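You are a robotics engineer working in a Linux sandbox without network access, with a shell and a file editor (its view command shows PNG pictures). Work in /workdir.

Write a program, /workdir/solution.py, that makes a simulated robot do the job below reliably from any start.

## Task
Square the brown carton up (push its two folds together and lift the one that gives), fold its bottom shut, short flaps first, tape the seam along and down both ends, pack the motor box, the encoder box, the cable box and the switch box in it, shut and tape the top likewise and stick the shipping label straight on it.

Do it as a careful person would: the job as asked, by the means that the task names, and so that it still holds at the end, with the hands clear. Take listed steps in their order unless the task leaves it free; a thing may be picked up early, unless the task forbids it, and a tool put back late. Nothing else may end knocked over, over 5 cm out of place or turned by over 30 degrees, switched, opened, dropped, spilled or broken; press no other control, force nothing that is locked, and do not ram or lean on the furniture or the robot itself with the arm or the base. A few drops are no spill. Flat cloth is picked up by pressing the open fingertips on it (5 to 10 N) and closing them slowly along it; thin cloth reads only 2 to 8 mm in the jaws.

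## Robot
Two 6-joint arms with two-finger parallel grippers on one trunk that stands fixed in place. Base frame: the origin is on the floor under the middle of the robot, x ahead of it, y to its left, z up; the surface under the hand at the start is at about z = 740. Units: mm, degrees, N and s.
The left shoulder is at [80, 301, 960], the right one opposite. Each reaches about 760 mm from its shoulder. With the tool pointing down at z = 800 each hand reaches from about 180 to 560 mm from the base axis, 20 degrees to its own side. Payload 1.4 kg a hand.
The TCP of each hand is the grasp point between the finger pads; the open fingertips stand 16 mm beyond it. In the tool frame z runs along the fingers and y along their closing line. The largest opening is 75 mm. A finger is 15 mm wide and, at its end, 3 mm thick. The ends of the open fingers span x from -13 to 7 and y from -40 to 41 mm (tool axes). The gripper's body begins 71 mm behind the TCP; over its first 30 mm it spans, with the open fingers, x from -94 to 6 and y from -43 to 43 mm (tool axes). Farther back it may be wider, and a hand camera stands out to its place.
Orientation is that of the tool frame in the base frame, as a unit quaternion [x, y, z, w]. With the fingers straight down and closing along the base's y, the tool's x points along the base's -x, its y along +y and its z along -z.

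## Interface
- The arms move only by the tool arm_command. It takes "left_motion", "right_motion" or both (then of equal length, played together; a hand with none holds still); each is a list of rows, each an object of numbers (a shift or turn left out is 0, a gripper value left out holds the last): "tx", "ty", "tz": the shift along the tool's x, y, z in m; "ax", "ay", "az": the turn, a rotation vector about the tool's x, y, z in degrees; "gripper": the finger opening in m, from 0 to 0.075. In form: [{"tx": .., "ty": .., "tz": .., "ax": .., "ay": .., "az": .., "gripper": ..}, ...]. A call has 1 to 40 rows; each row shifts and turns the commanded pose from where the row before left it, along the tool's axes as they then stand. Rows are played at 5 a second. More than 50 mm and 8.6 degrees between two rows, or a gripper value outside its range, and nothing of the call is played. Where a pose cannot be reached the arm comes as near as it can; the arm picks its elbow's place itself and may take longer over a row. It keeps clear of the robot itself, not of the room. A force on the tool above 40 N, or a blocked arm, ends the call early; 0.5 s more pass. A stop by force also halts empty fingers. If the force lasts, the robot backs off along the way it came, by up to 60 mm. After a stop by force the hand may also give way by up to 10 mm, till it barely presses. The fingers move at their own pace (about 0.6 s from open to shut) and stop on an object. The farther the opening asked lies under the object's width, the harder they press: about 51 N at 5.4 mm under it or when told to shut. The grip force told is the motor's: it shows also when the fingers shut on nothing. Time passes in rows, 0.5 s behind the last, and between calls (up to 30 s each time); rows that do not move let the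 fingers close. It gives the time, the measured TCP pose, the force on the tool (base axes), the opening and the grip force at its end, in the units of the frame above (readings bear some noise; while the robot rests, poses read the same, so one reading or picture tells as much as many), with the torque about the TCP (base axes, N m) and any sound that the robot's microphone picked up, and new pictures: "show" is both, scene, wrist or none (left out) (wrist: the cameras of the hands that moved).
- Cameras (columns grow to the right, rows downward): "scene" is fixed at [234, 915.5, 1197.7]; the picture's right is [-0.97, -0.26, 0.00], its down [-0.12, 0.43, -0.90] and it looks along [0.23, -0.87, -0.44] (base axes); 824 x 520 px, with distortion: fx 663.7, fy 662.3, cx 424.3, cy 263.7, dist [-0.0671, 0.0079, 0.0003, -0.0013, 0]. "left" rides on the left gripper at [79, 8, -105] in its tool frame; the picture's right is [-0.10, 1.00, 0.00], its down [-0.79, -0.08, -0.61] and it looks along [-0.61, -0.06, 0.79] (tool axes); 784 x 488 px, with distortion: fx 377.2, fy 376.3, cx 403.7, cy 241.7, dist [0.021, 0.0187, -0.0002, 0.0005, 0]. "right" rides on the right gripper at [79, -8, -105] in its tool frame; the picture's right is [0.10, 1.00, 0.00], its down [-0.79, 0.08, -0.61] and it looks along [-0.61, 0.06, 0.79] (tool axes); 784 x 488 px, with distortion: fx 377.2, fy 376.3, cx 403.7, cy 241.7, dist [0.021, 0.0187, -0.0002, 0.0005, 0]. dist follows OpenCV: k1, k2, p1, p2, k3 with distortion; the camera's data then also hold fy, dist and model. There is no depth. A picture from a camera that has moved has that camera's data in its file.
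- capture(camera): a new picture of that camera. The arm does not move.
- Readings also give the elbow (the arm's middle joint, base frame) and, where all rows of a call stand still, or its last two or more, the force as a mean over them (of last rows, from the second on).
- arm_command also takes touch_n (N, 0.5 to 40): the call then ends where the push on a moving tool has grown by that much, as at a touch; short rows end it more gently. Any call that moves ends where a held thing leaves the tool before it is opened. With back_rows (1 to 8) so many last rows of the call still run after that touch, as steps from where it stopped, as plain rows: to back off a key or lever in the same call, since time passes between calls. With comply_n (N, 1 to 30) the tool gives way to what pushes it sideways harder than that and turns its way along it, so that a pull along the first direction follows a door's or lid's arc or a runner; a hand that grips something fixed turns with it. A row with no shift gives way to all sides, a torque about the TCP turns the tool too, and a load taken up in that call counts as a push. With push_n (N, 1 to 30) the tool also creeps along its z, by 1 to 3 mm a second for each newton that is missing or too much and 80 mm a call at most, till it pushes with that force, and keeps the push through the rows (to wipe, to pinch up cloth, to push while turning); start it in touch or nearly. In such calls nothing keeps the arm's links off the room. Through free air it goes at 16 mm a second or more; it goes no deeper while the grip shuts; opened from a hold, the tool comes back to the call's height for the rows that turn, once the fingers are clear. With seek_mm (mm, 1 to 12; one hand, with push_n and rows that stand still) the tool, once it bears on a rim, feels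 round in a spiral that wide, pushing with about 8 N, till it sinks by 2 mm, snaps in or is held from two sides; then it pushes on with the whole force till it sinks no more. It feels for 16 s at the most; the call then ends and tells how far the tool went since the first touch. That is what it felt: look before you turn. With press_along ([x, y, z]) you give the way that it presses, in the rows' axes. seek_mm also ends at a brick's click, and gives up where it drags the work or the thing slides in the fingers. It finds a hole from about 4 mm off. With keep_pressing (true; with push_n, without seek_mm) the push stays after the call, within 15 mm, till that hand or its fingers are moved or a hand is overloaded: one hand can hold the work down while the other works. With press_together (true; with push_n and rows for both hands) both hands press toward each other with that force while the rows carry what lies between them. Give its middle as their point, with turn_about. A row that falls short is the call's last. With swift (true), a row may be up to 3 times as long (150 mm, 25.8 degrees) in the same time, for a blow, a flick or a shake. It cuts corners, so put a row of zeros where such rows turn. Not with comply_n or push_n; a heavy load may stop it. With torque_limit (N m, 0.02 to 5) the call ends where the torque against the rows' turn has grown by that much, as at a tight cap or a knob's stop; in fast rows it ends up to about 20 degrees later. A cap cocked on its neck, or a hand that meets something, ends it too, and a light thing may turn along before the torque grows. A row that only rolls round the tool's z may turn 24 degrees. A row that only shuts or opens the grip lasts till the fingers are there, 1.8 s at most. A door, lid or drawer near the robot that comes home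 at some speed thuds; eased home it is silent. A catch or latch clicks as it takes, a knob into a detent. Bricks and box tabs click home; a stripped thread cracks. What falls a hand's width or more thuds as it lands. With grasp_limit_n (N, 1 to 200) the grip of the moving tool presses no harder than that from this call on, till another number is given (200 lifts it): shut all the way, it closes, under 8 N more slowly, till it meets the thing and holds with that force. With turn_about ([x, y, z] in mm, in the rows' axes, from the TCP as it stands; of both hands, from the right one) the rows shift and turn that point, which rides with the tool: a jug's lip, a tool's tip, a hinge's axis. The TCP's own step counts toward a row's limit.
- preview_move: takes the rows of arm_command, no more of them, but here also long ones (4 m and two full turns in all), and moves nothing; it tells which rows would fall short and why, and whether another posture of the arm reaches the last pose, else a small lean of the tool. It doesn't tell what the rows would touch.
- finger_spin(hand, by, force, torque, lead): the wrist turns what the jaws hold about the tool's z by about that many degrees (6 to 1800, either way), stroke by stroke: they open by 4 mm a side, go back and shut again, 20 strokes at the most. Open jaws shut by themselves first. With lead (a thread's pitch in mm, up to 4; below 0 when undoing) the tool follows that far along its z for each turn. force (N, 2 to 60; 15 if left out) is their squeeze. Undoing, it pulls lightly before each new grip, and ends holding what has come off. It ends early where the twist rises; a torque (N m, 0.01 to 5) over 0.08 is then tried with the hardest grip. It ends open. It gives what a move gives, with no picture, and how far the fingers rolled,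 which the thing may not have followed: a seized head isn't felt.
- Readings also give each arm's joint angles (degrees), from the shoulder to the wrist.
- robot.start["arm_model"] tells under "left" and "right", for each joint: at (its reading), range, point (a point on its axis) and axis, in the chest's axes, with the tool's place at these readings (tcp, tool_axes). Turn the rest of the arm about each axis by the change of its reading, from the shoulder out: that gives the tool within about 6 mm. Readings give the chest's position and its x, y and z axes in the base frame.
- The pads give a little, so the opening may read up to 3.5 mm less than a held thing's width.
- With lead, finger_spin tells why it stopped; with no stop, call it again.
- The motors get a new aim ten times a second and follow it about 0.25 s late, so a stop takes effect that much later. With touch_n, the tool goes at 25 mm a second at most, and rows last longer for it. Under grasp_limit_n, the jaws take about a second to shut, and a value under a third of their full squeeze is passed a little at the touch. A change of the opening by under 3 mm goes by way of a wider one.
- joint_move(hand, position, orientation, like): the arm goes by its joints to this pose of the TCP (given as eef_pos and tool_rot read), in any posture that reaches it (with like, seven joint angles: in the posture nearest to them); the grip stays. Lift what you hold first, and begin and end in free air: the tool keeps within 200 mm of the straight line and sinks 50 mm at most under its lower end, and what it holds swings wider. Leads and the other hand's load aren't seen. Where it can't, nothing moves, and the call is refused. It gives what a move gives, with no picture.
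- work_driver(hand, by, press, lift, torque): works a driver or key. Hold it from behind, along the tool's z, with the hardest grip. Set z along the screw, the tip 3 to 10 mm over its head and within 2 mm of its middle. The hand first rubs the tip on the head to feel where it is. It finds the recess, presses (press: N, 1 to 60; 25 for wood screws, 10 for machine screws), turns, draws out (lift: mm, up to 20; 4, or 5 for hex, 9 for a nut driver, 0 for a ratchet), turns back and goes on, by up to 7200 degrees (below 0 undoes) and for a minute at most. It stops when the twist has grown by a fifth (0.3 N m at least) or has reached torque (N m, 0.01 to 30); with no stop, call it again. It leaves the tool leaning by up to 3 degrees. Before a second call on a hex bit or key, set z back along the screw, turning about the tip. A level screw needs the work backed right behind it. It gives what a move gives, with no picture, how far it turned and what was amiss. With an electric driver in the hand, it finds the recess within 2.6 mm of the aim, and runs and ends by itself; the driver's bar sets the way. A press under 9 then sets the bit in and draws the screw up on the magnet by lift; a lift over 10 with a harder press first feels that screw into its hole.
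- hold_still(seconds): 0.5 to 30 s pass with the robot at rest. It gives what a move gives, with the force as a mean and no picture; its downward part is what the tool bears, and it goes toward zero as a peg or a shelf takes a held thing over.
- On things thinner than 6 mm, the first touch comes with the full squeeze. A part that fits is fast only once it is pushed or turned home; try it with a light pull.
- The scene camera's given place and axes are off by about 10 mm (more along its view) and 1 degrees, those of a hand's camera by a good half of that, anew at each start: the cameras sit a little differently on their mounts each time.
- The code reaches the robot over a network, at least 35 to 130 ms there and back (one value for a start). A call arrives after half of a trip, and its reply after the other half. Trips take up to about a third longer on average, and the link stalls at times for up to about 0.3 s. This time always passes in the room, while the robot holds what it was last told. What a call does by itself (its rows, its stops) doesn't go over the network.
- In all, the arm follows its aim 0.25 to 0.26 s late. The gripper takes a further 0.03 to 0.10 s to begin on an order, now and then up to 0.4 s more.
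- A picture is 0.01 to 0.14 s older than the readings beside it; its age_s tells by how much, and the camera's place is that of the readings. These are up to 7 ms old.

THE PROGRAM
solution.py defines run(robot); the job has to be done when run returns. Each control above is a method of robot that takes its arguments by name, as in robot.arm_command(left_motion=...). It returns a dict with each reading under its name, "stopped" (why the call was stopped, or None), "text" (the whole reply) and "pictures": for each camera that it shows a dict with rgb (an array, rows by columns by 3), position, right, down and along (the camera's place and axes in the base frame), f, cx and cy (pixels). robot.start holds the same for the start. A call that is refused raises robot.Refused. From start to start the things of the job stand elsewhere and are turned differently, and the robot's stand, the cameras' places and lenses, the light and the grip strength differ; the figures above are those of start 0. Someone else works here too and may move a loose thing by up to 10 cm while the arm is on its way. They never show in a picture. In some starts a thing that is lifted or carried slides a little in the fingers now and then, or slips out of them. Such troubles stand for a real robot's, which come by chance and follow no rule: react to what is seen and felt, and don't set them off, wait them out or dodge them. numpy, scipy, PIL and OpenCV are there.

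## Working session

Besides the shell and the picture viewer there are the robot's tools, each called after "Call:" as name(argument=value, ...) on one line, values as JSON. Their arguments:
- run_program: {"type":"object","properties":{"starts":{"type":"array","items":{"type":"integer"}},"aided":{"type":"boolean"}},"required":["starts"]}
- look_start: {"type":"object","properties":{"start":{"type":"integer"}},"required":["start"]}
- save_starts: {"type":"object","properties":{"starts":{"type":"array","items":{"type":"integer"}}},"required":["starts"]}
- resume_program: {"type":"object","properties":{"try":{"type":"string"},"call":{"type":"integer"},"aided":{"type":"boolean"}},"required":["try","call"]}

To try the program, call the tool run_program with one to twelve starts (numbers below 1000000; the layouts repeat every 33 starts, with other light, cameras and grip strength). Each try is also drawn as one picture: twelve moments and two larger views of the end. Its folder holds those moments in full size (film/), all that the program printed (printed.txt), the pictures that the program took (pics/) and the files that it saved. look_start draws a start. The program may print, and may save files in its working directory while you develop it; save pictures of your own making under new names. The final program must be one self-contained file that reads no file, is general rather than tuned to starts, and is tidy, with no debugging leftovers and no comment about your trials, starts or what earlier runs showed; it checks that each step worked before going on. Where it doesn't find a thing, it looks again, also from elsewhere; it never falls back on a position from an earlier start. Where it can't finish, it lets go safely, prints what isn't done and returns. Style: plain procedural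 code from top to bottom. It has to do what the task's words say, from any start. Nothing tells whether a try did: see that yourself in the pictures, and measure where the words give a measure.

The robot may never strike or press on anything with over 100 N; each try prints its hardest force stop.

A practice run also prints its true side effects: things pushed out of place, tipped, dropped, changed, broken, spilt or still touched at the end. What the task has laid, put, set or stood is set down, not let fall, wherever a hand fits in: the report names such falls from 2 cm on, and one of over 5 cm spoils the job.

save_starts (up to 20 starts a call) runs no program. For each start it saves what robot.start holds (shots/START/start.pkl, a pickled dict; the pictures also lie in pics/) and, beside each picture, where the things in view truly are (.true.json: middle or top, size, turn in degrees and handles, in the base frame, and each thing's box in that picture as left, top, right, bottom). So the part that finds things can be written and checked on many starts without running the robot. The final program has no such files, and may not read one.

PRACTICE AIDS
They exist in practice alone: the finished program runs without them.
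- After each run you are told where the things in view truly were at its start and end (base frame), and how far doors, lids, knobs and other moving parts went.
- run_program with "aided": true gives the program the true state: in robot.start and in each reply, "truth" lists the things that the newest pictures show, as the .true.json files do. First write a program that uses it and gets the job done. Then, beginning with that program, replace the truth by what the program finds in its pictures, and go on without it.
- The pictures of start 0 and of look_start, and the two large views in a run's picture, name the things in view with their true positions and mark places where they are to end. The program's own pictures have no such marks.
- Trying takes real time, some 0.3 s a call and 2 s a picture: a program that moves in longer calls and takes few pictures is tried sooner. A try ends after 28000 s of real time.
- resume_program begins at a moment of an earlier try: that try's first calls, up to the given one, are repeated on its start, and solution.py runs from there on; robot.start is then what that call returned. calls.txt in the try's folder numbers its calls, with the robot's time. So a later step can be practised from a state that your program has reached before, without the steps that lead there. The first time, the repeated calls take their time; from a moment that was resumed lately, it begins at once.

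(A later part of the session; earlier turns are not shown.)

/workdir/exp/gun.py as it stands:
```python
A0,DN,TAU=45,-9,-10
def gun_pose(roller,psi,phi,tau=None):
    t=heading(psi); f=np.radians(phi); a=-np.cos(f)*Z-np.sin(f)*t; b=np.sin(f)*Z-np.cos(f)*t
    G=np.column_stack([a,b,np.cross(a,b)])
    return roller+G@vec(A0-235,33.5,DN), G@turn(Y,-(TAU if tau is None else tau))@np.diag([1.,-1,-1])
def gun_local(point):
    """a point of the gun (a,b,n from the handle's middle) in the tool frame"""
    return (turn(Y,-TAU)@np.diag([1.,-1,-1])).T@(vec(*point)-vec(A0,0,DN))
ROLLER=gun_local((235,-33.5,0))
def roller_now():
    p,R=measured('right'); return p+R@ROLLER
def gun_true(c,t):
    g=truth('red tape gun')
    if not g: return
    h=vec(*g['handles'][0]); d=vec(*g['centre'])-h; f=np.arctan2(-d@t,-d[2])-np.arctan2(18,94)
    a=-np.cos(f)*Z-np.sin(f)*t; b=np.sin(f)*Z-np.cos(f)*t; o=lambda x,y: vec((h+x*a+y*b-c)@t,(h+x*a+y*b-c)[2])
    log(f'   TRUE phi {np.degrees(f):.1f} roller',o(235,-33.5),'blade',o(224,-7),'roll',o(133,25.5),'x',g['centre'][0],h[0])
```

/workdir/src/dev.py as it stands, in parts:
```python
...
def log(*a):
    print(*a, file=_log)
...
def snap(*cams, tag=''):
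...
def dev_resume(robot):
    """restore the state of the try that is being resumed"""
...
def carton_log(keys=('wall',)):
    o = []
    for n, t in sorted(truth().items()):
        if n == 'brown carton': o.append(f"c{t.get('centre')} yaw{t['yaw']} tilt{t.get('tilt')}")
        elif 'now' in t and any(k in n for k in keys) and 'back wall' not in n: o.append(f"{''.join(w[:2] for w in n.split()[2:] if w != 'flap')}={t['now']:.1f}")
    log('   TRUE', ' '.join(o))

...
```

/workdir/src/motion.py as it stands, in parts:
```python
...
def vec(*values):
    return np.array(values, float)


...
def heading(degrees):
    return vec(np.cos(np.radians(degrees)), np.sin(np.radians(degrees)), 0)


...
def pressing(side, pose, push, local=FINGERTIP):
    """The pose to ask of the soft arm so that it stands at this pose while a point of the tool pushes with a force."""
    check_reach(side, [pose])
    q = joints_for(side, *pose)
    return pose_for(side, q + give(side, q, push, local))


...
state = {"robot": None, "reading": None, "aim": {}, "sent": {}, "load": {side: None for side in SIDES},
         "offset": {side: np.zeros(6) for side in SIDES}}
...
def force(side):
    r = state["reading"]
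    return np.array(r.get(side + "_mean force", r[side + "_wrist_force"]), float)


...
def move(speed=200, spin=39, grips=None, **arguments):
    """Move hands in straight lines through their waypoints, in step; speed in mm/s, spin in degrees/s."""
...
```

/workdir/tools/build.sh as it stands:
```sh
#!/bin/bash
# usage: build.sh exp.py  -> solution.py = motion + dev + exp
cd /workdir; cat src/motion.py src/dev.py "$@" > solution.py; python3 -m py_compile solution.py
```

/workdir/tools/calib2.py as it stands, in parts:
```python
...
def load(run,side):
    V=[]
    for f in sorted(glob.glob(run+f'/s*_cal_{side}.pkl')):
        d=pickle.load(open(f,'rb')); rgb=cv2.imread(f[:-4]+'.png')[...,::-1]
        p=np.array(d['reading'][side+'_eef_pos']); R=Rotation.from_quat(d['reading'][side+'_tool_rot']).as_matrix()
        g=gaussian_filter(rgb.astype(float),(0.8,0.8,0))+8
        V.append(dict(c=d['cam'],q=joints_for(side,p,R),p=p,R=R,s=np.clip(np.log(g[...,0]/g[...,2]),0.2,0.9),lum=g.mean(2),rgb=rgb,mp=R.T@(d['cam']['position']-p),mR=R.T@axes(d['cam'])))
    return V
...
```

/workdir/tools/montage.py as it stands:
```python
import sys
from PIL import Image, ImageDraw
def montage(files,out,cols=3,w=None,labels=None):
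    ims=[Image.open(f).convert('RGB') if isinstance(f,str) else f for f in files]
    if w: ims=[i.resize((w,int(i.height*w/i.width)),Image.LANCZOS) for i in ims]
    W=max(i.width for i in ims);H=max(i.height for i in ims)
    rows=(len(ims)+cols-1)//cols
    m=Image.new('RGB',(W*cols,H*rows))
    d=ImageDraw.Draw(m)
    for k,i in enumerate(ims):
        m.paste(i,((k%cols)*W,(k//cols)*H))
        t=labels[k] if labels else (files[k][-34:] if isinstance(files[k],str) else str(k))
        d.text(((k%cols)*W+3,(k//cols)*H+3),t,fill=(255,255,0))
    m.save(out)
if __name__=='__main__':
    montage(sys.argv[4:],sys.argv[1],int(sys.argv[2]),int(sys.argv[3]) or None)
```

```bash
cd /workdir; cat tools/tops.py; cat tools/calib2.py; python3 - <<'E'
import json
d=json.load(open('/workdir/shots/4/pics/000_scene.true.json'))
for t in d['things']: print(t)
E
```

```text
from calib import *
from camfit import fit
tiles=[]
for i in range(33):
    s=pickle.load(open(f'../shots/{i}/start.pkl','rb')); c=s['pictures']['scene']
    x,n,e=fit(c,json.load(open(f'../shots/{i}/pics/000_scene.true.json'))['things'])
    if e>1.2: x=x*0
    pos=c['position']+x[:3]; R=Rotation.from_rotvec(x[3:]).as_matrix()@axes(c)
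    gy,gx=np.meshgrid(np.arange(650,-650,-3.3),np.arange(900,50,-3.3))
    u=proj(c,np.c_[gx.ravel(),gy.ravel(),np.full(gx.size,745)],pos,R).astype(np.float32)
    o=cv2.remap(c['rgb'][...,::-1].copy(),u[:,0].reshape(gx.shape),u[:,1].reshape(gx.shape),cv2.INTER_LINEAR); o=(255*(o/255)**0.7).astype(np.uint8)
    for X_ in range(200,900,200):
        for Y_ in range(-600,601,200): cv2.drawMarker(o,(int((650-Y_)/3.3),int((900-X_)/3.3)),(255,255,0) if Y_==0 and X_==400 else (0,255,0),0,7)
    cv2.putText(o,str(i),(3,14),0,0.55,(0,255,255),2); tiles.append(o)
tiles+= [tiles[0]*0]*2
cv2.imwrite('/tmp/a.png',np.vstack([np.hstack(tiles[r*5:r*5+5]) for r in range(7)]))
from calib import *
def load(run,side):
    V=[]
    for f in sorted(glob.glob(run+f'/s*_cal_{side}.pkl')):
        d=pickle.load(open(f,'rb')); rgb=cv2.imread(f[:-4]+'.png')[...,::-1]
        p=np.array(d['reading'][side+'_eef_pos']); R=Rotation.from_quat(d['reading'][side+'_tool_rot']).as_matrix()
        g=gaussian_filter(rgb.astype(float),(0.8,0.8,0))+8
        V.append(dict(c=d['cam'],q=joints_for(side,p,R),p=p,R=R,s=np.clip(np.log(g[...,0]/g[...,2]),0.2,0.9),lum=g.mean(2),rgb=rgb,mp=R.T@(d['cam']['position']-p),mR=R.T@axes(d['cam'])))
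    return V
def torque(side,q):
    s=lambda a:np.sin(np.radians(a)); th=q[1]+q[2]+q[3]; c=np.cos(np.radians(q[4]))
    t4=0.6*s(th)*(0.074+0.08*c); t3=t4+1.3*0.25*s(q[1]+q[2]-13.75); t2=t3+2.3*0.264*s(q[1]); t5=-0.6*0.08*s(q[4])*np.cos(np.radians(th))
    return vec(0,t2,t3,t4,t5,0)
def true_tool(side,v,x,mode):
    dq=x[:6].copy()
    if 'g' in mode: dq=dq+torque(side,v['q'])*np.r_[0,x[15:19],0]
    p,R=pose_for(side,v['q']+dq)
    if 'r' in mode: p=v['p']
    if 'b' in mode: p=p+x[12:15]
    return p,R
def cam(side,v,x,mode):
    p,R=true_tool(side,v,x,mode)
    return p+R@(v['mp']+x[6:9]),R@from_rotvec(x[9:12])@v['mR']
def solve(run,side,c0,mode,x=None,draw=False):
    V=load(run,side); segs=outline(c0,-90); P=[];D=[]
    for a,b in segs:
        for t in np.linspace(0.04,0.96,25): P.append(a+t*(b-a)); D.append(unit(b-a))
    P=np.array(P);D=np.array(D); N=np.cross(D,Z); x=np.zeros(22) if x is None else x
    sig=np.r_[[2]*6,[4]*3,[.5]*3,[10]*3,[1,1,3,3],.5,.5,3]
    ends=np.abs(D[:,0])>0.9
    shape=lambda x:P+N*np.where(ends,x[19],x[20])[:,None]
    for rng in [40,25,12,8,5,4]:
        obs=[]
        for v in V:
            c=v['c']; C=cam(side,v,x,mode); Q=shape(x)
            u=proj(c,Q,*C); t=proj(c,Q+D,*C)-u; n=np.c_[t[:,1],-t[:,0]]; n/=np.linalg.norm(n,axis=1)[:,None]
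            n*=np.sign(((proj(c,Q+N,*C)-u)*n).sum(1))[:,None]
            k=np.arange(-rng-3,rng+3.1,0.25); S=u[:,None]+k[None,:,None]*n[:,None]
            s=map_coordinates(v['s'],[S[...,1],S[...,0]],order=1,cval=np.nan); L=map_coordinates(v['lum'],[S[...,1],S[...,0]],order=1,cval=np.nan)
            g=s[:,:-12]-s[:,12:]; g[~(L[:,12:]>65)]=0; g=np.nan_to_num(g); j=g.argmax(1); ok=(g.max(1)>0.2)
            obs.append((ok,(u+k[j+6][:,None]*n)[ok],n[ok]))
        f=lambda x:[((proj(v['c'],shape(x)[ok],*cam(side,v,x,mode))-q)*n).sum(1) for v,(ok,q,n) in zip(V,obs)]
        for it in range(3):
            w=1/np.sqrt(1+(np.concatenate(f(x))/max(1,rng/6))**2)
            r=least_squares(lambda x:np.r_[np.concatenate(f(x))*w/2,x/sig],x,max_nfev=4); x=r.x
    print(run[-6:],side,mode,'med',np.array([np.median(abs(e)) for e in f(x)]),'\n    dq',x[:6],'mount',x[6:12],'base',x[12:15],'flex',x[15:19],'shape',x[19:21])
    print('    tcp err',*[(true_tool(side,v,x,mode)[0]-v['p']).round() for v in V[::3]])
    return x
if __name__=='__main__':
  for run,c0 in [('runs/005_start4',(430,105)),('runs/005_start8',(430,55))]:
    for side in SIDES:
        for mode in ['','g','rb','bg']: solve(run,side,c0,mode)
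{'name': 'brown carton', 'centre': [430.0, 105.0, 742.0], 'size': [240.0, 101.0, 4.0], 'yaw': -90.0, 'tilt': 0, 'foot_top_z': [740.0, 743.0]}
{'name': 'motor box', 'centre': [492.0, 329.0, 760.0], 'size': [100.0, 55.0, 40.0], 'yaw': -51.0, 'tilt': 0, 'foot_top_z': [740.0, 780.0], 'box': [325, 220, 387, 261]}
{'name': 'brown carton inside', 'top': [385.0, 105.0, 828.0], 'size': [228.0, 158.0], 'yaw': -90.0}
{'name': 'encoder box', 'centre': [512.0, 459.0, 757.0], 'size': [75.0, 50.0, 35.0], 'yaw': -89.0, 'tilt': 0, 'foot_top_z': [740.0, 775.0], 'box': [328, 199, 363, 224]}
{'name': 'cable box', 'centre': [634.0, 184.0, 754.0], 'size': [85.0, 52.0, 28.0], 'yaw': -118.0, 'tilt': 0, 'foot_top_z': [740.0, 768.0], 'box': [445, 243, 477, 280]}
{'name': 'switch box', 'centre': [625.0, 440.0, 755.0], 'size': [70.0, 45.0, 30.0], 'yaw': 146.0, 'tilt': 0, 'foot_top_z': [740.0, 770.0], 'box': [382, 200, 420, 224]}
{'name': 'shipping label', 'centre': [625.0, -335.0, 815.0], 'size': [76.0, 114.0, 0.0], 'yaw': -90.0, 'tilt': 0, 'foot_top_z': [814.0, 816.0], 'box': [606, 376, 739, 447]}
{'name': 'tennis ball', 'centre': [360.0, 500.0, 777.0], 'size': [66.0, 66.0, 66.0], 'yaw': -90.0, 'tilt': 0, 'foot_top_z': [744.0, 810.0], 'box': [249, 215, 257, 225]}
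{'name': 'brown carton back bottom flap', 'centre': [336.0, -65.0, 752.0], 'handles': [[301.0, -104.0, 752.0]], 'moves': 'turns', 'axis': [0.0, -1.0, 0.0], 'pivot': [379.0, -65.0, 752.0], 'now': 0.0, 'shut_open': [90.0, 0.0], 'box': [282, 329, 402, 452]}
{'name': 'brown carton right bottom flap', 'centre': [340.0, -100.0, 745.0], 'handles': [[305.0, -73.0, 744.0]], 'moves': 'turns', 'axis': [0.0, 1.0, -0.03], 'pivot': [383.0, -100.0, 745.0], 'now': -0.0, 'shut_open': [90.0, 0.0], 'box': [333, 431, 405, 453]}
{'name': 'white dish', 'centre': [360.0, 500.0, 751.0], 'size': [100.0, 100.0, 22.0], 'yaw': -90.0, 'tilt': 0, 'foot_top_z': [740.0, 762.0], 'box': [237, 211, 296, 239]}
{'name': 'brown carton back wall', 'centre': [430.0, -65.0, 752.0], 'moves': 'turns', 'axis': [-1.0, 0.0, 0.0], 'pivot': [430.0, -185.0, 750.0], 'now': 178.0, 'shut_open': [90.0, 0.0], 'box': [340, 314, 483, 432]}
{'name': 'brown carton front bottom flap', 'centre': [336.0, 105.0, 742.0], 'handles': [[301.0, 144.0, 742.0]], 'moves': 'turns', 'axis': [0.0, 1.0, 0.0], 'pivot': [379.0, 105.0, 742.0], 'now': 0.0, 'shut_open': [90.0, 0.0], 'box': [260, 294, 339, 375]}
{'name': 'brown carton right wall', 'centre': [430.0, -100.0, 745.0], 'moves': 'turns', 'axis': [-1.0, 0.0, 0.0], 'pivot': [430.0, -15.0, 743.0], 'now': 2.0, 'shut_open': [90.0, 0.0], 'box': [405, 412, 480, 434]}
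{'name': 'blue shorts', 'centre': [26.0, 643.0, 766.0], 'corners': [[-19.0, 562.0, 749.0], [106.0, 577.0, 747.0], [82.0, 756.0, 752.0], [-52.0, 693.0, 746.0]], 'top_z': 823.0, 'own_corners': [[76.0, 628.0, 741.0], [-6.0, 598.0, 741.0], [-17.0, 655.0, 761.0], [-9.0, 674.0, 741.0]], 'lies_open': 0.28, 'neck': [-56.0, 623.0, 759.0], 'box': [115, 192, 122, 201]}
{'name': 'brown carton left bottom flap', 'centre': [340.0, 140.0, 749.0], 'handles': [[305.0, 113.0, 750.0]], 'moves': 'turns', 'axis': [0.0, -1.0, 0.03], 'pivot': [383.0, 140.0, 749.0], 'now': 0.0, 'shut_open': [90.0, 0.0], 'box': [262, 282, 343, 341]}
```

```bash
cd /workdir; for r in 019 020 021 022 023 024; do echo "== $r"; cut -c1-170 runs/${r}_start4/log.txt | grep -E 'TRUE|resumed' | tail -7; done; python3 tools/../tools/montage.py /tmp/a.png 3 600 runs/02[1-3]_start4/s*scene.png; cat tools/calib.py | head -40
```

```text
== 019
resumed /workdir/runs/018_start4/states.pkl 13
   TRUE c[430.0, 104.0, 756.0] yaw-90.0 tilt7 lewa=5.8 riwa=5.8
   TRUE c[431.0, 89.0, 776.0] yaw-91.0 tilt17 lewa=5.6 riwa=5.6
   TRUE c[427.0, 17.0, 746.0] yaw-92.0 tilt2 lewa=86.6 riwa=86.6
   TRUE c[433.0, -45.0, 842.0] yaw-93.0 tilt57 lewa=135.0 riwa=135.0
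== 020
resumed /workdir/runs/019_start4/states.pkl 20
   TRUE c[422.0, 67.0, 742.0] yaw-88.0 tilt0 lewa=77.2 riwa=77.2
   TRUE c[422.0, 67.0, 742.0] yaw-88.0 tilt0 lewa=76.9 riwa=76.9
   TRUE c[422.0, 67.0, 742.0] yaw-88.0 tilt0 lewa=76.9 riwa=76.9
== 021
resumed /workdir/runs/020_start4/states.pkl 23
   TRUE c[426.0, 46.0, 742.0] yaw-89.0 tilt0 lewa=91.0 riwa=91.0
   TRUE c[347.0, 22.0, 838.0] yaw-91.0 tilt45 lewa=92.5 riwa=92.5
   TRUE c[308.0, 1.0, 876.0] yaw-93.0 tilt89 lewa=92.9 riwa=92.9
   TRUE brown carton@[306.0, 1.0, 876.0] yaw-93.0 tilt90 babo=0.1 bato=0.1 bawa=87.6 frbo=0.0 frto=1.5 lebo=0.0 leto=0.0 lewa=92.4 ribo=-0.0 rito=-0.0 riwa=92.4
== 022
resumed /workdir/runs/021_start4/states.pkl 35
   TRUE c[306.0, 1.0, 876.0] yaw-92.0 tilt90 babo=0.1 bato=0.1 frbo=0.0 frto=1.4 lebo=19.0 leto=0.0 lewa=91.2 ribo=23.2 rito=-0.0 riwa=91.2
   TRUE c[310.0, 1.0, 876.0] yaw-92.0 tilt90 babo=0.1 bato=2.9 frbo=0.0 frto=-1.3 lebo=68.6 leto=0.0 lewa=91.2 ribo=64.8 rito=-0.0 riwa=91.2
   TRUE c[311.0, 3.0, 876.0] yaw-92.0 tilt90 babo=0.1 bato=3.5 frbo=0.0 frto=-1.8 lebo=105.6 leto=0.0 lewa=90.7 ribo=103.2 rito=-0.0 riwa=90.7
   TRUE c[309.0, 3.0, 876.0] yaw-92.0 tilt90 babo=0.1 bato=2.2 frbo=0.0 frto=-0.5 lebo=128.4 leto=0.0 lewa=90.6 ribo=125.1 rito=-0.0 riwa=90.6
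   TRUE c[307.0, 3.0, 876.0] yaw-92.0 tilt90 babo=0.1 bato=1.1 frbo=0.0 frto=0.8 lebo=67.2 leto=0.0 lewa=90.5 ribo=65.5 rito=-0.0 riwa=90.5
== 023
resumed /workdir/runs/022_start4/states.pkl 50
   TRUE c[309.0, 3.0, 876.0] yaw-92.0 tilt90 babo=0.1 bato=2.0 frbo=0.0 frto=-0.3 lebo=132.7 leto=0.0 lewa=90.6 ribo=129.1 rito=-0.0 riwa=90.6
   TRUE c[309.0, 3.0, 876.0] yaw-92.0 tilt90 babo=0.1 bato=2.0 frbo=0.0 frto=-0.3 lebo=144.7 leto=0.0 lewa=90.6 ribo=141.2 rito=-0.0 riwa=90.6
   TRUE c[309.0, 3.0, 876.0] yaw-92.0 tilt90 babo=0.1 bato=2.0 frbo=0.0 frto=-0.3 lebo=156.6 leto=0.0 lewa=90.6 ribo=155.5 rito=-0.0 riwa=90.6
   TRUE c[309.0, 3.0, 876.0] yaw-92.0 tilt90 babo=0.1 bato=1.7 frbo=0.0 frto=-0.2 lebo=82.6 leto=0.0 lewa=90.4 ribo=81.3 rito=-0.0 riwa=90.4
== 024
resumed /workdir/runs/023_start4/states.pkl 57
   TRUE c[309.0, 3.0, 876.0] yaw-92.0 tilt90 babo=0.1 frbo=0.0 lebo=82.6 lewa=90.4 ribo=81.3 riwa=90.4
   TRUE c[334.0, 5.0, 876.0] yaw-96.0 tilt90 babo=0.1 frbo=1.7 lebo=82.5 lewa=89.1 ribo=81.0 riwa=89.1
   TRUE c[384.0, 11.0, 876.0] yaw-103.0 tilt90 babo=0.1 frbo=3.2 lebo=82.4 lewa=88.1 ribo=85.2 riwa=88.1
   TRUE c[416.0, 8.0, 876.0] yaw-114.0 tilt90 babo=0.1 frbo=4.8 lebo=82.3 lewa=92.1 ribo=112.0 riwa=92.1
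   TRUE c[418.0, 7.0, 876.0] yaw-114.0 tilt90 babo=0.1 frbo=11.0 lebo=82.3 lewa=92.1 ribo=113.4 riwa=92.1
   TRUE c[433.0, -1.0, 876.0] yaw-119.0 tilt90 babo=0.1 frbo=-0.2 lebo=82.2 lewa=91.3 ribo=81.3 riwa=91.3
import sys; sys.path.insert(0,'/workdir/src'); sys.path.insert(0,'/workdir/tools')
from motion import *
from camfit import proj, axes
import pickle, glob, json
from scipy.ndimage import map_coordinates, gaussian_filter
np.set_printoptions(precision=1, suppress=True, linewidth=200)
def outline(c,yaw):
    u=heading(yaw); v=heading(yaw+90); c=vec(c[0],c[1],0)
    P=lambda a,b,z:c+a*u+b*v+z*Z
    H=136
    return [(P(-120,-H,746),P(48,-H,750)),(P(54,-H,752),P(288,-H,752)),(P(291,-H,750),P(291,H,750)),(P(288,H,752),P(54,H,752)),(P(48,H,750),P(-120,H,746)),(P(-121,H,744),P(-121,-H,744))]
def fitcam(c,rgb,segs,draw=None):
    f=gaussian_filter(rgb.astype(float),(0.8,0.8,0))+8; s=np.clip(np.log(f[...,0]/f[...,2]),0.2,0.9); lum=f.mean(2)
    P=[];D=[]
    for a,b in segs:
        for t in np.linspace(0.04,0.96,25): P.append(a+t*(b-a)); D.append(unit(b-a))
    P=np.array(P);D=np.array(D); N=np.cross(D,Z); x=np.zeros(6)
    cam=lambda x:(np.array(c['position'])+x[:3],from_rotvec(x[3:])@axes(c))
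    for rng in [50,40,25,12,6,4]:
        u=proj(c,P,*cam(x)); t=proj(c,P+D,*cam(x))-u; n=np.c_[t[:,1],-t[:,0]]; n/=np.linalg.norm(n,axis=1)[:,None]
        n*=np.sign(((proj(c,P+N,*cam(x))-u)*n).sum(1))[:,None]
        k=np.arange(-rng-3,rng+3.1,0.5); S=u[:,None]+k[None,:,None]*n[:,None]
        v=map_coordinates(s,[S[...,1],S[...,0]],order=1,cval=np.nan); L=map_coordinates(lum,[S[...,1],S[...,0]],order=1,cval=np.nan)
        g=v[:,:-6]-v[:,6:]; g[~(L[:,6:]>65)]=0; g=np.nan_to_num(g); j=g.argmax(1); ok=(g.max(1)>0.2)
        q=u+k[j+3][:,None]*n
        r=least_squares(lambda x:np.r_[((proj(c,P[ok],*cam(x))-q[ok])*n[ok]).sum(1),x[:3]/20,x[3:]/5],x,loss='cauchy',f_scale=max(1,rng/6)); x=r.x
    if draw is not None:
        im=rgb[...,::-1].copy()
        for p in q[ok]: cv2.circle(im,tuple(p.round().astype(int)),2,(0,255,0),-1)
        for p in proj(c,P,*cam(x)): cv2.circle(im,tuple(p.round().astype(int)),1,(0,0,255),-1)
        cv2.imwrite(draw,im)
    return x,ok.sum(),np.median(np.abs(r.fun[:-6]))
if __name__=='__main__':
  for f in sorted(glob.glob(sys.argv[1]+'/s*_cal_*.pkl')):
    d=pickle.load(open(f,'rb')); rgb=cv2.imread(f[:-4]+'.png')[...,::-1]; side=f[:-4].split('_')[-1]
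    t=[t for t in d['truth'] if t['name']=='brown carton'] or t
    x,n,e=fitcam(d['cam'],rgb,outline(t[0]['centre'],t[0]['yaw']),'/tmp/fit_'+f.split('/')[-1][:3]+'.png')
    p=np.array(d['reading'][side+'_eef_pos']); R=Rotation.from_quat(d['reading'][side+'_tool_rot']).as_matrix(); cp=np.array(d['cam']['position'])
    dp=cp+x[:3]+from_rotvec(x[3:])@(p-cp)-p
    print(f.split('/')[-1][:3],side[0],'q',joints_for(side,p,R).round(),n,f'{e:.1f}','rot base',x[3:],'tool',R.T@x[3:],'tcp',dp,'tool',R.T@dp)
```

View /tmp/a.png

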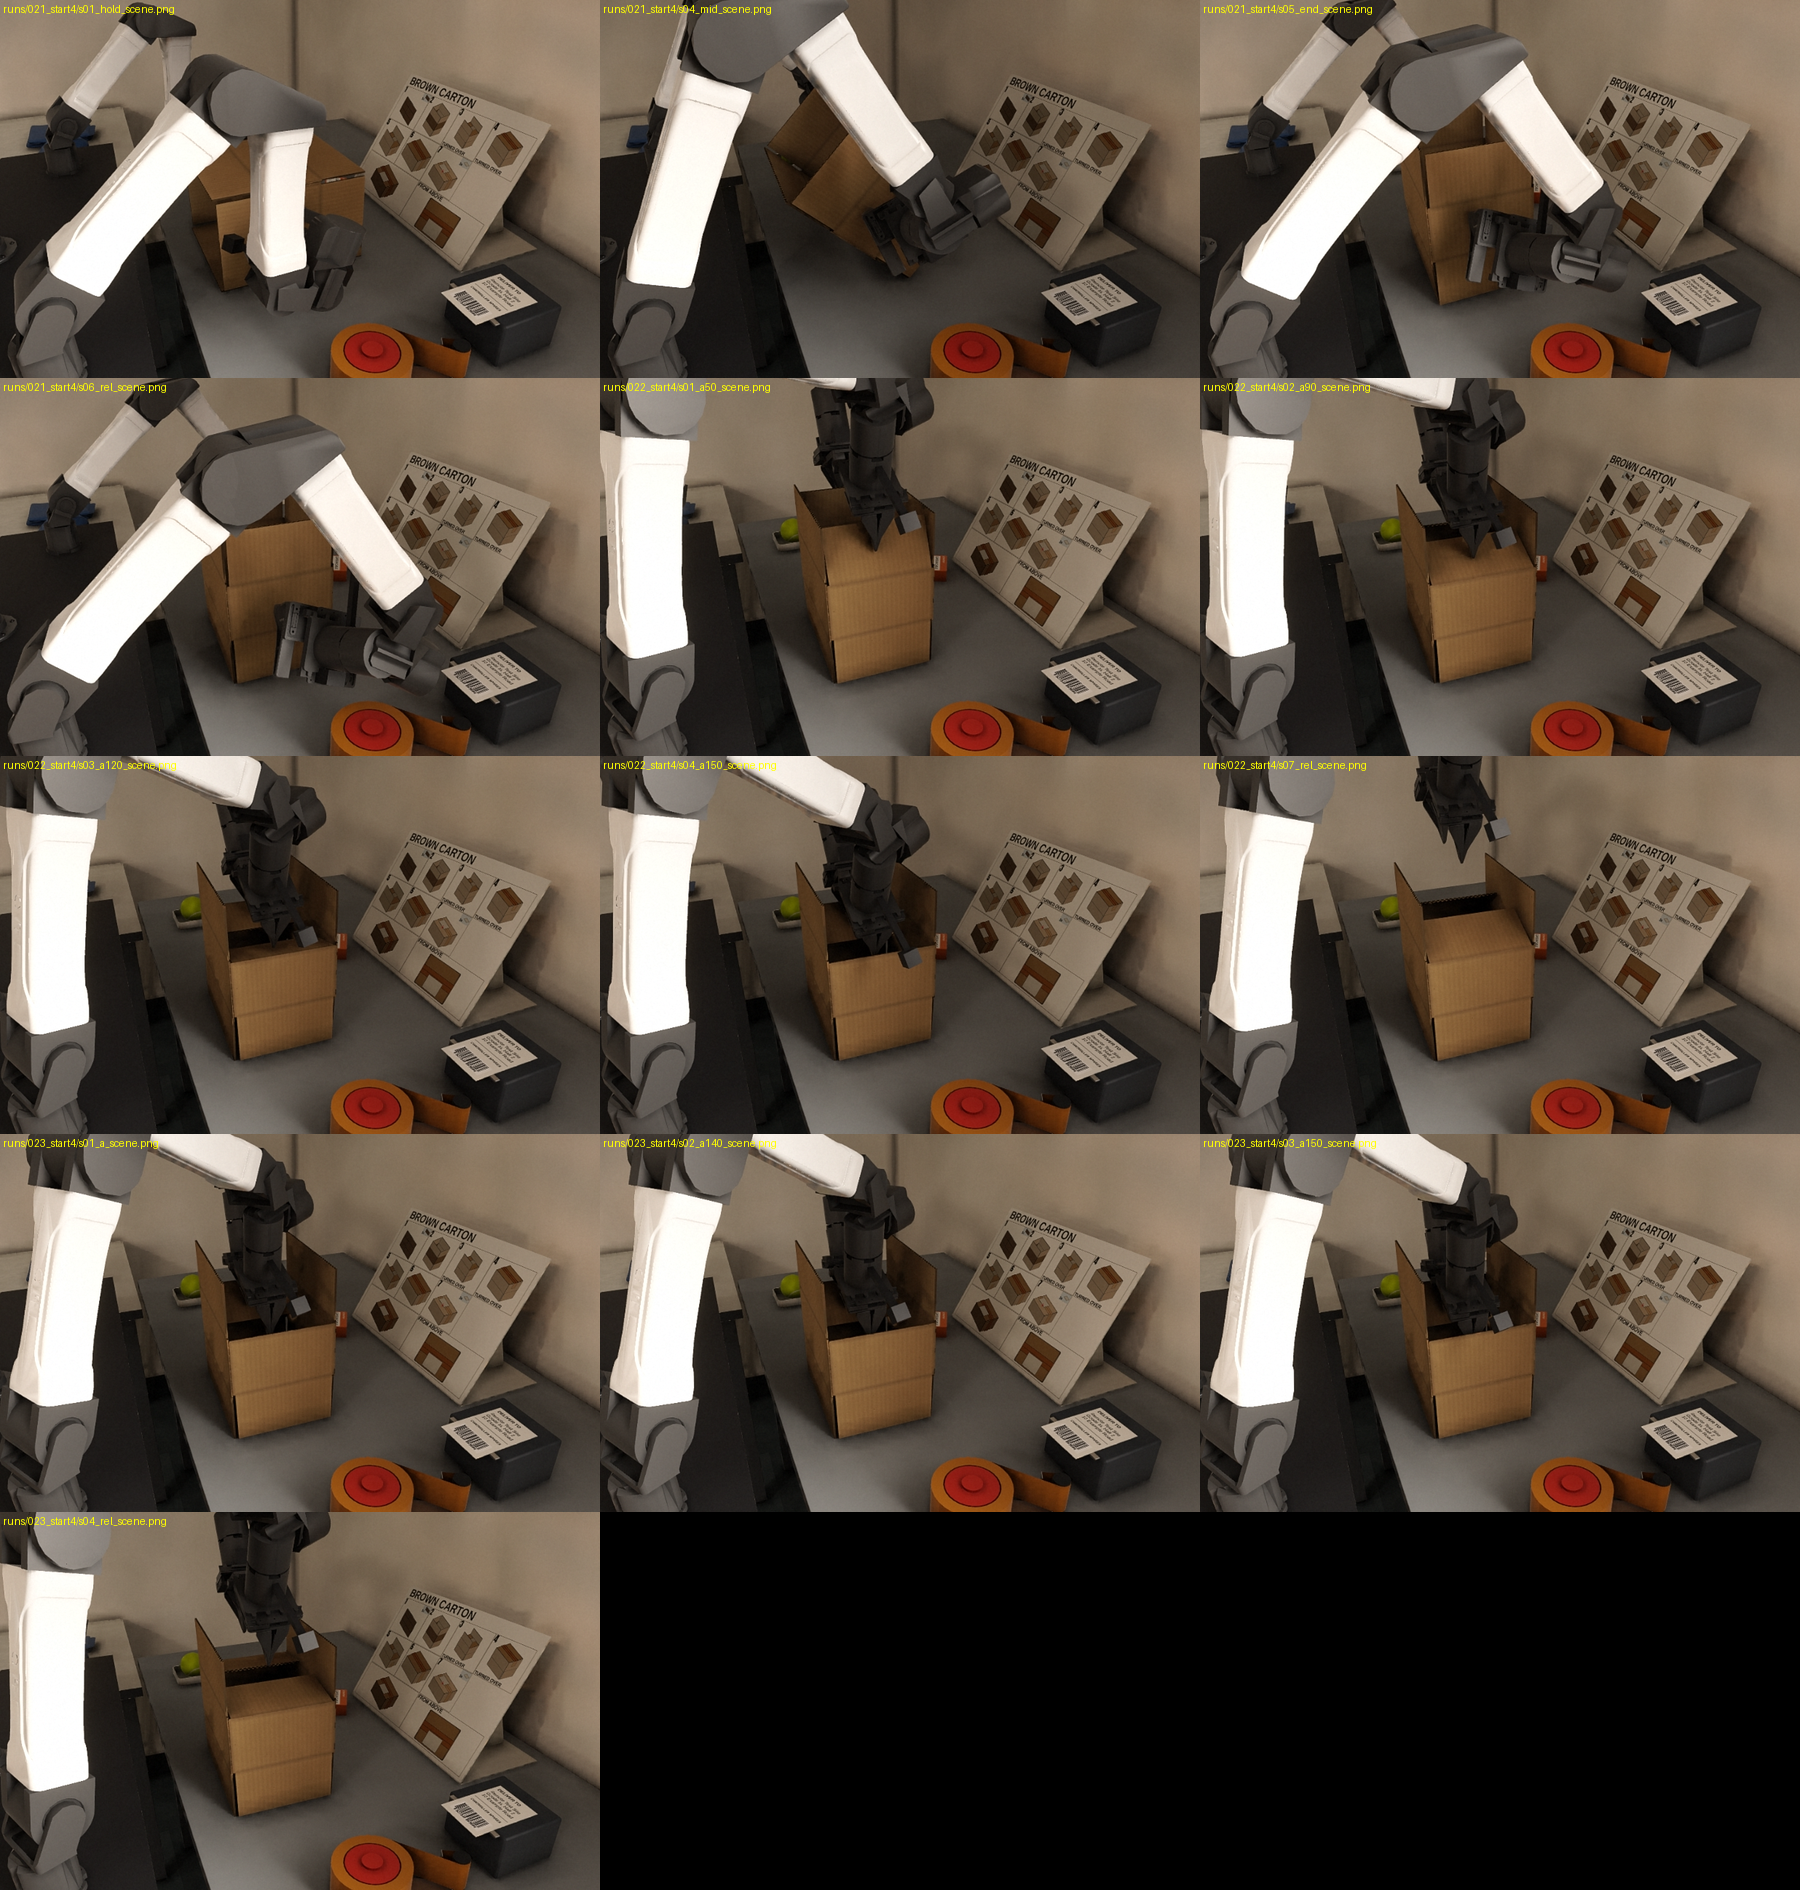

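```bash
cd /workdir/tools; python3 tops.py; python3 - <<'E'
import json,glob,numpy as np
for i in range(33):
    T={}
    for f in glob.glob(f'/workdir/shots/{i}/pics/*.true.json'):
        for t in json.load(open(f))['things']: T[t['name']]=t
    c=T['brown carton']; y=np.radians(c['yaw']); m=np.array(c['centre'][:2])+85*np.array([np.cos(y),np.sin(y)])
    s=f"{i:2d} mid {m[0]:.0f},{m[1]:.0f} yaw {c['yaw']:.0f} |"
    for n in ('motor box','encoder box','cable box','switch box','red tape gun','shipping label','white dish'):
        t=T.get(n)
        if t: p=t['handles'][0] if 'handles' in t else t['centre']; s+=f" {n.split()[-2][0] if 'box' in n else n.split()[-1][0].upper()}{p[0]:.0f},{p[1]:.0f},{t['yaw']:.0f}"
    print(s)
E
```

```text
 0 mid 440,65 yaw -117 | m312,371,-100 e396,385,-99 c511,357,-138 s596,461,-160 L706,-357,-86 D454,564,-91
 1 mid 286,-124 yaw -91 | m211,176,66 e404,232,84 c517,330,125 s523,217,58 L656,-417,-118 D289,427,-127
 2 mid 426,39 yaw -105 | m361,415,-143 e488,348,-172 c537,467,48 s664,4,120 L697,-267,-120 D371,565,-117Traceback (most recent call last):
  File "<stdin>", line 6, in <module>
KeyError: 'brown carton'
```

View /tmp/a.png

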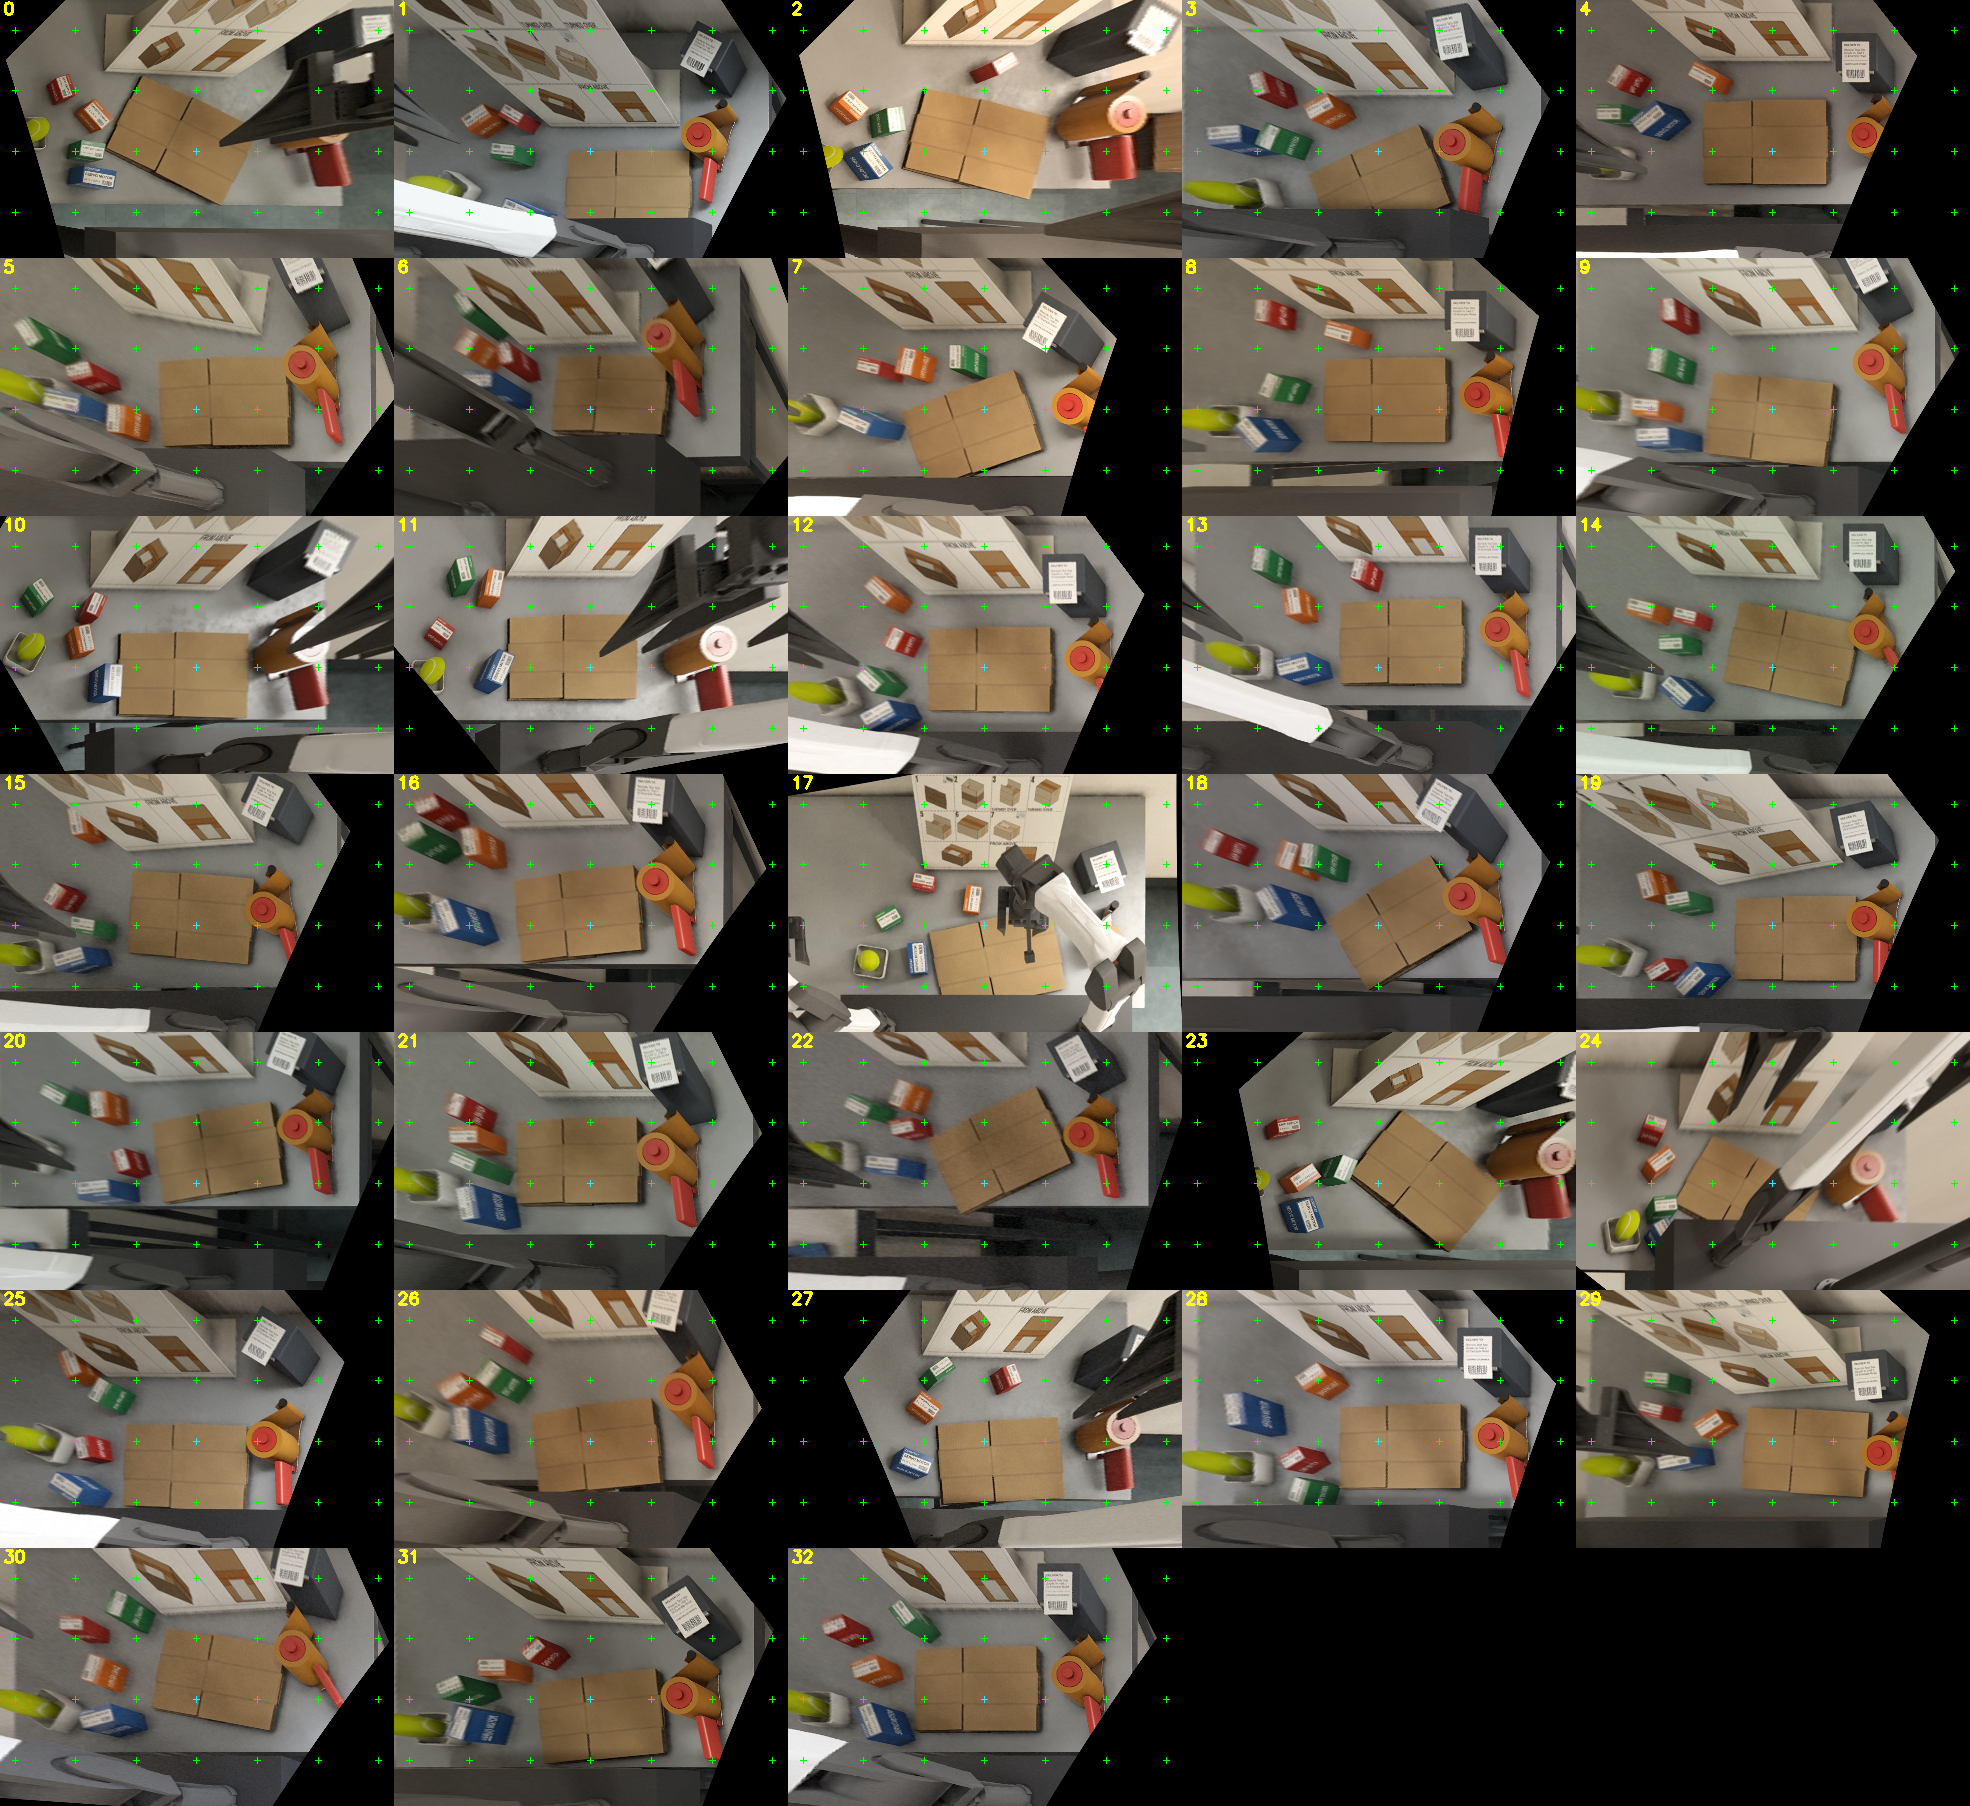

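```bash
cd /workdir; cat exp/cut.py; cut -c1-200 runs/046_start4/log.txt | grep -v '^snap' | head -24; cat > exp/e33.py <<'E'
def run(robot):
    dev_resume(robot); rb=state['robot']
    c=vec(386,-2,930); t=heading(88)
    def P(s,z,phi,f=(0,0)): return pressing('right',gun_pose(c+s*t+z*Z,88,phi),f[0]*t+f[1]*Z,ROLLER)
    def go(tag,*w,cams=('scene',),**k):
        move(right=[P(*x) for x in w],speed=60,**k); log('   roller',roller_now()-c,'F',force('right'))
        snap(*cams,tag=tag); gun_true(c,t); carton_log(('bottom flap',))
    f=(0.3,-0.5)
    go('in',(156,-5,55,f),(152,-20,60,f),(136,-20,62,f),cams=('left',))
    go('down',(128,-40,62,f),(120,-58,62,f),cams=('left',))
    go('down',(110,-58,62,f),cams=('left',))
    go('out',(150,-58,55,f),cams=('left',))
    go('out',(230,-20,35,f),cams=('left','scene'))
E
tools/build.sh exp/gun.py exp/e33.py
```

```text
def cut_test(steps,c=vec(386,-2,930),t=heading(88),speed=40,edge=121):
    rb=state['robot']; rb.quiet=True
    for s,z,phi in steps:
        move(right=pressing('right',gun_pose(c+s*t+z*Z,88,phi),0.5*t,ROLLER),speed=speed,spin=15)
        r=roller_now()-c; p,R=measured('right'); a=(R@turn(Y,-TAU)@np.diag([1.,-1,-1]))[:,0]; a=R@(turn(Y,-TAU)@np.diag([1.,-1,-1])).T@X
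        f=np.degrees(np.arctan2(-a@t,-a[2]))-1; d=vec(r@t-3-edge,r[2]-4); L=np.linalg.norm(d)
        th=np.degrees(np.arctan2(d[0],-d[1])-np.arcsin(12/L))+f
        txt=state['reading']['text']; heard=[l for l in txt.split('\n') if 'heard' in l]
        log(f'#{rb.n} {d} phi {f:.0f} span {L:.0f} theta {th:.0f} F',force('right'),heard)
        if 'snap' in txt: break
    rb.quiet=False
resumed /workdir/runs/039_start4/states.pkl 125
#126 t=158.6 rt=3  R[ 399.7  236.2 1071.1] e[-3.1 -1.2 -3. ] F[ 1.4  7.2 -4.3] w21.8 
   roller [  2.3 134.  -21.1] F [ 1.4  7.2 -4.3]
   TRUE phi 43.1 roller [130.5 -25.5] blade [118.6   0.7] roll [157.1  89.3] x 380.0 379.0
   TRUE c[297.0, -4.0, 876.0] yaw-91.0 tilt90 babo=90.2 frbo=90.3 lebo=91.5
#128 t=159.8 rt=8  R[ 399.3  237.6 1054.7] e[-3.6 -3.3  7.4] F[-0.2 -0.4 -2.9] w21.8 
   roller [  2.9 132.5 -35.7] F [-0.2 -0.4 -2.9]
   TRUE phi 43.9 roller [128.6 -38.5] blade [117.2 -12.1] roll [156.9  75.9] x 380.0 379.0
   TRUE c[296.0, -6.0, 876.0] yaw-91.0 tilt90 babo=90.2 frbo=90.3
#130 t=161.1 rt=12  R[ 399.3  240.8 1027. ] e[-3.6 -2.2  6.8] F[-0.9 -1.9 -3.3] w21.8 
   roller [  2.6 129.3 -58.9] F [-0.9 -1.9 -3.3]
   TRUE phi 46.6 roller [123.8 -61.8] blade [113.6 -35. ] roll [157.5  51.2] x 381.0 380.0
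   TRUE c[296.0, -10.0, 876.0] yaw-91.0 tilt90 babo=90.2 frbo=90.3
#132 [ 14.4 -59.5] phi 46 span 61 theta 48 F [-0.7 -3.5 -5. ] []
#133 [ 26.4 -61.4] phi 43 span 67 theta 56 F [-1.  -9.4 -3.7] []
#134 [ 34.6 -59.9] phi 40 span 69 theta 60 F [ -1.  -10.6  -3.6] []
   TRUE phi 40.9 roller [155.1 -59.5] blade [142.3 -33.8] roll [177.3  56.2] x 385.0 383.0
#136 [ 44.9 -61.1] phi 37 span 76 theta 64 F [-0.8 -1.9 -3.7] []
   LOW MARGIN right 0.7 [ 403.1  262.  1045.5] [ 73.3  80.8  16.9 -29.7 -67.4 -56.9]
#137 [ 54.9 -58.9] phi 34 span 81 theta 68 F [-1.9 -9.4 -2.7] []
   LOW MARGIN right -1.6 [ 402.6  261.1 1054.8] [ 73.4  81.1  14.6 -29.8 -67.7 -55. ]
#138 [ 66.6 -54.4] phi 30 span 86 theta 73 F [ 0.6  5.2 -5.2] ['heard: snap']
   TRUE phi 31.5 roller [185.3 -55.8] blade [168.5 -32.6] roll [188.4  62. ] x 385.0 383.0
   TRUE c[296.0, -10.0, 876.0] yaw-91.0 tilt90 lewa=87.8
```

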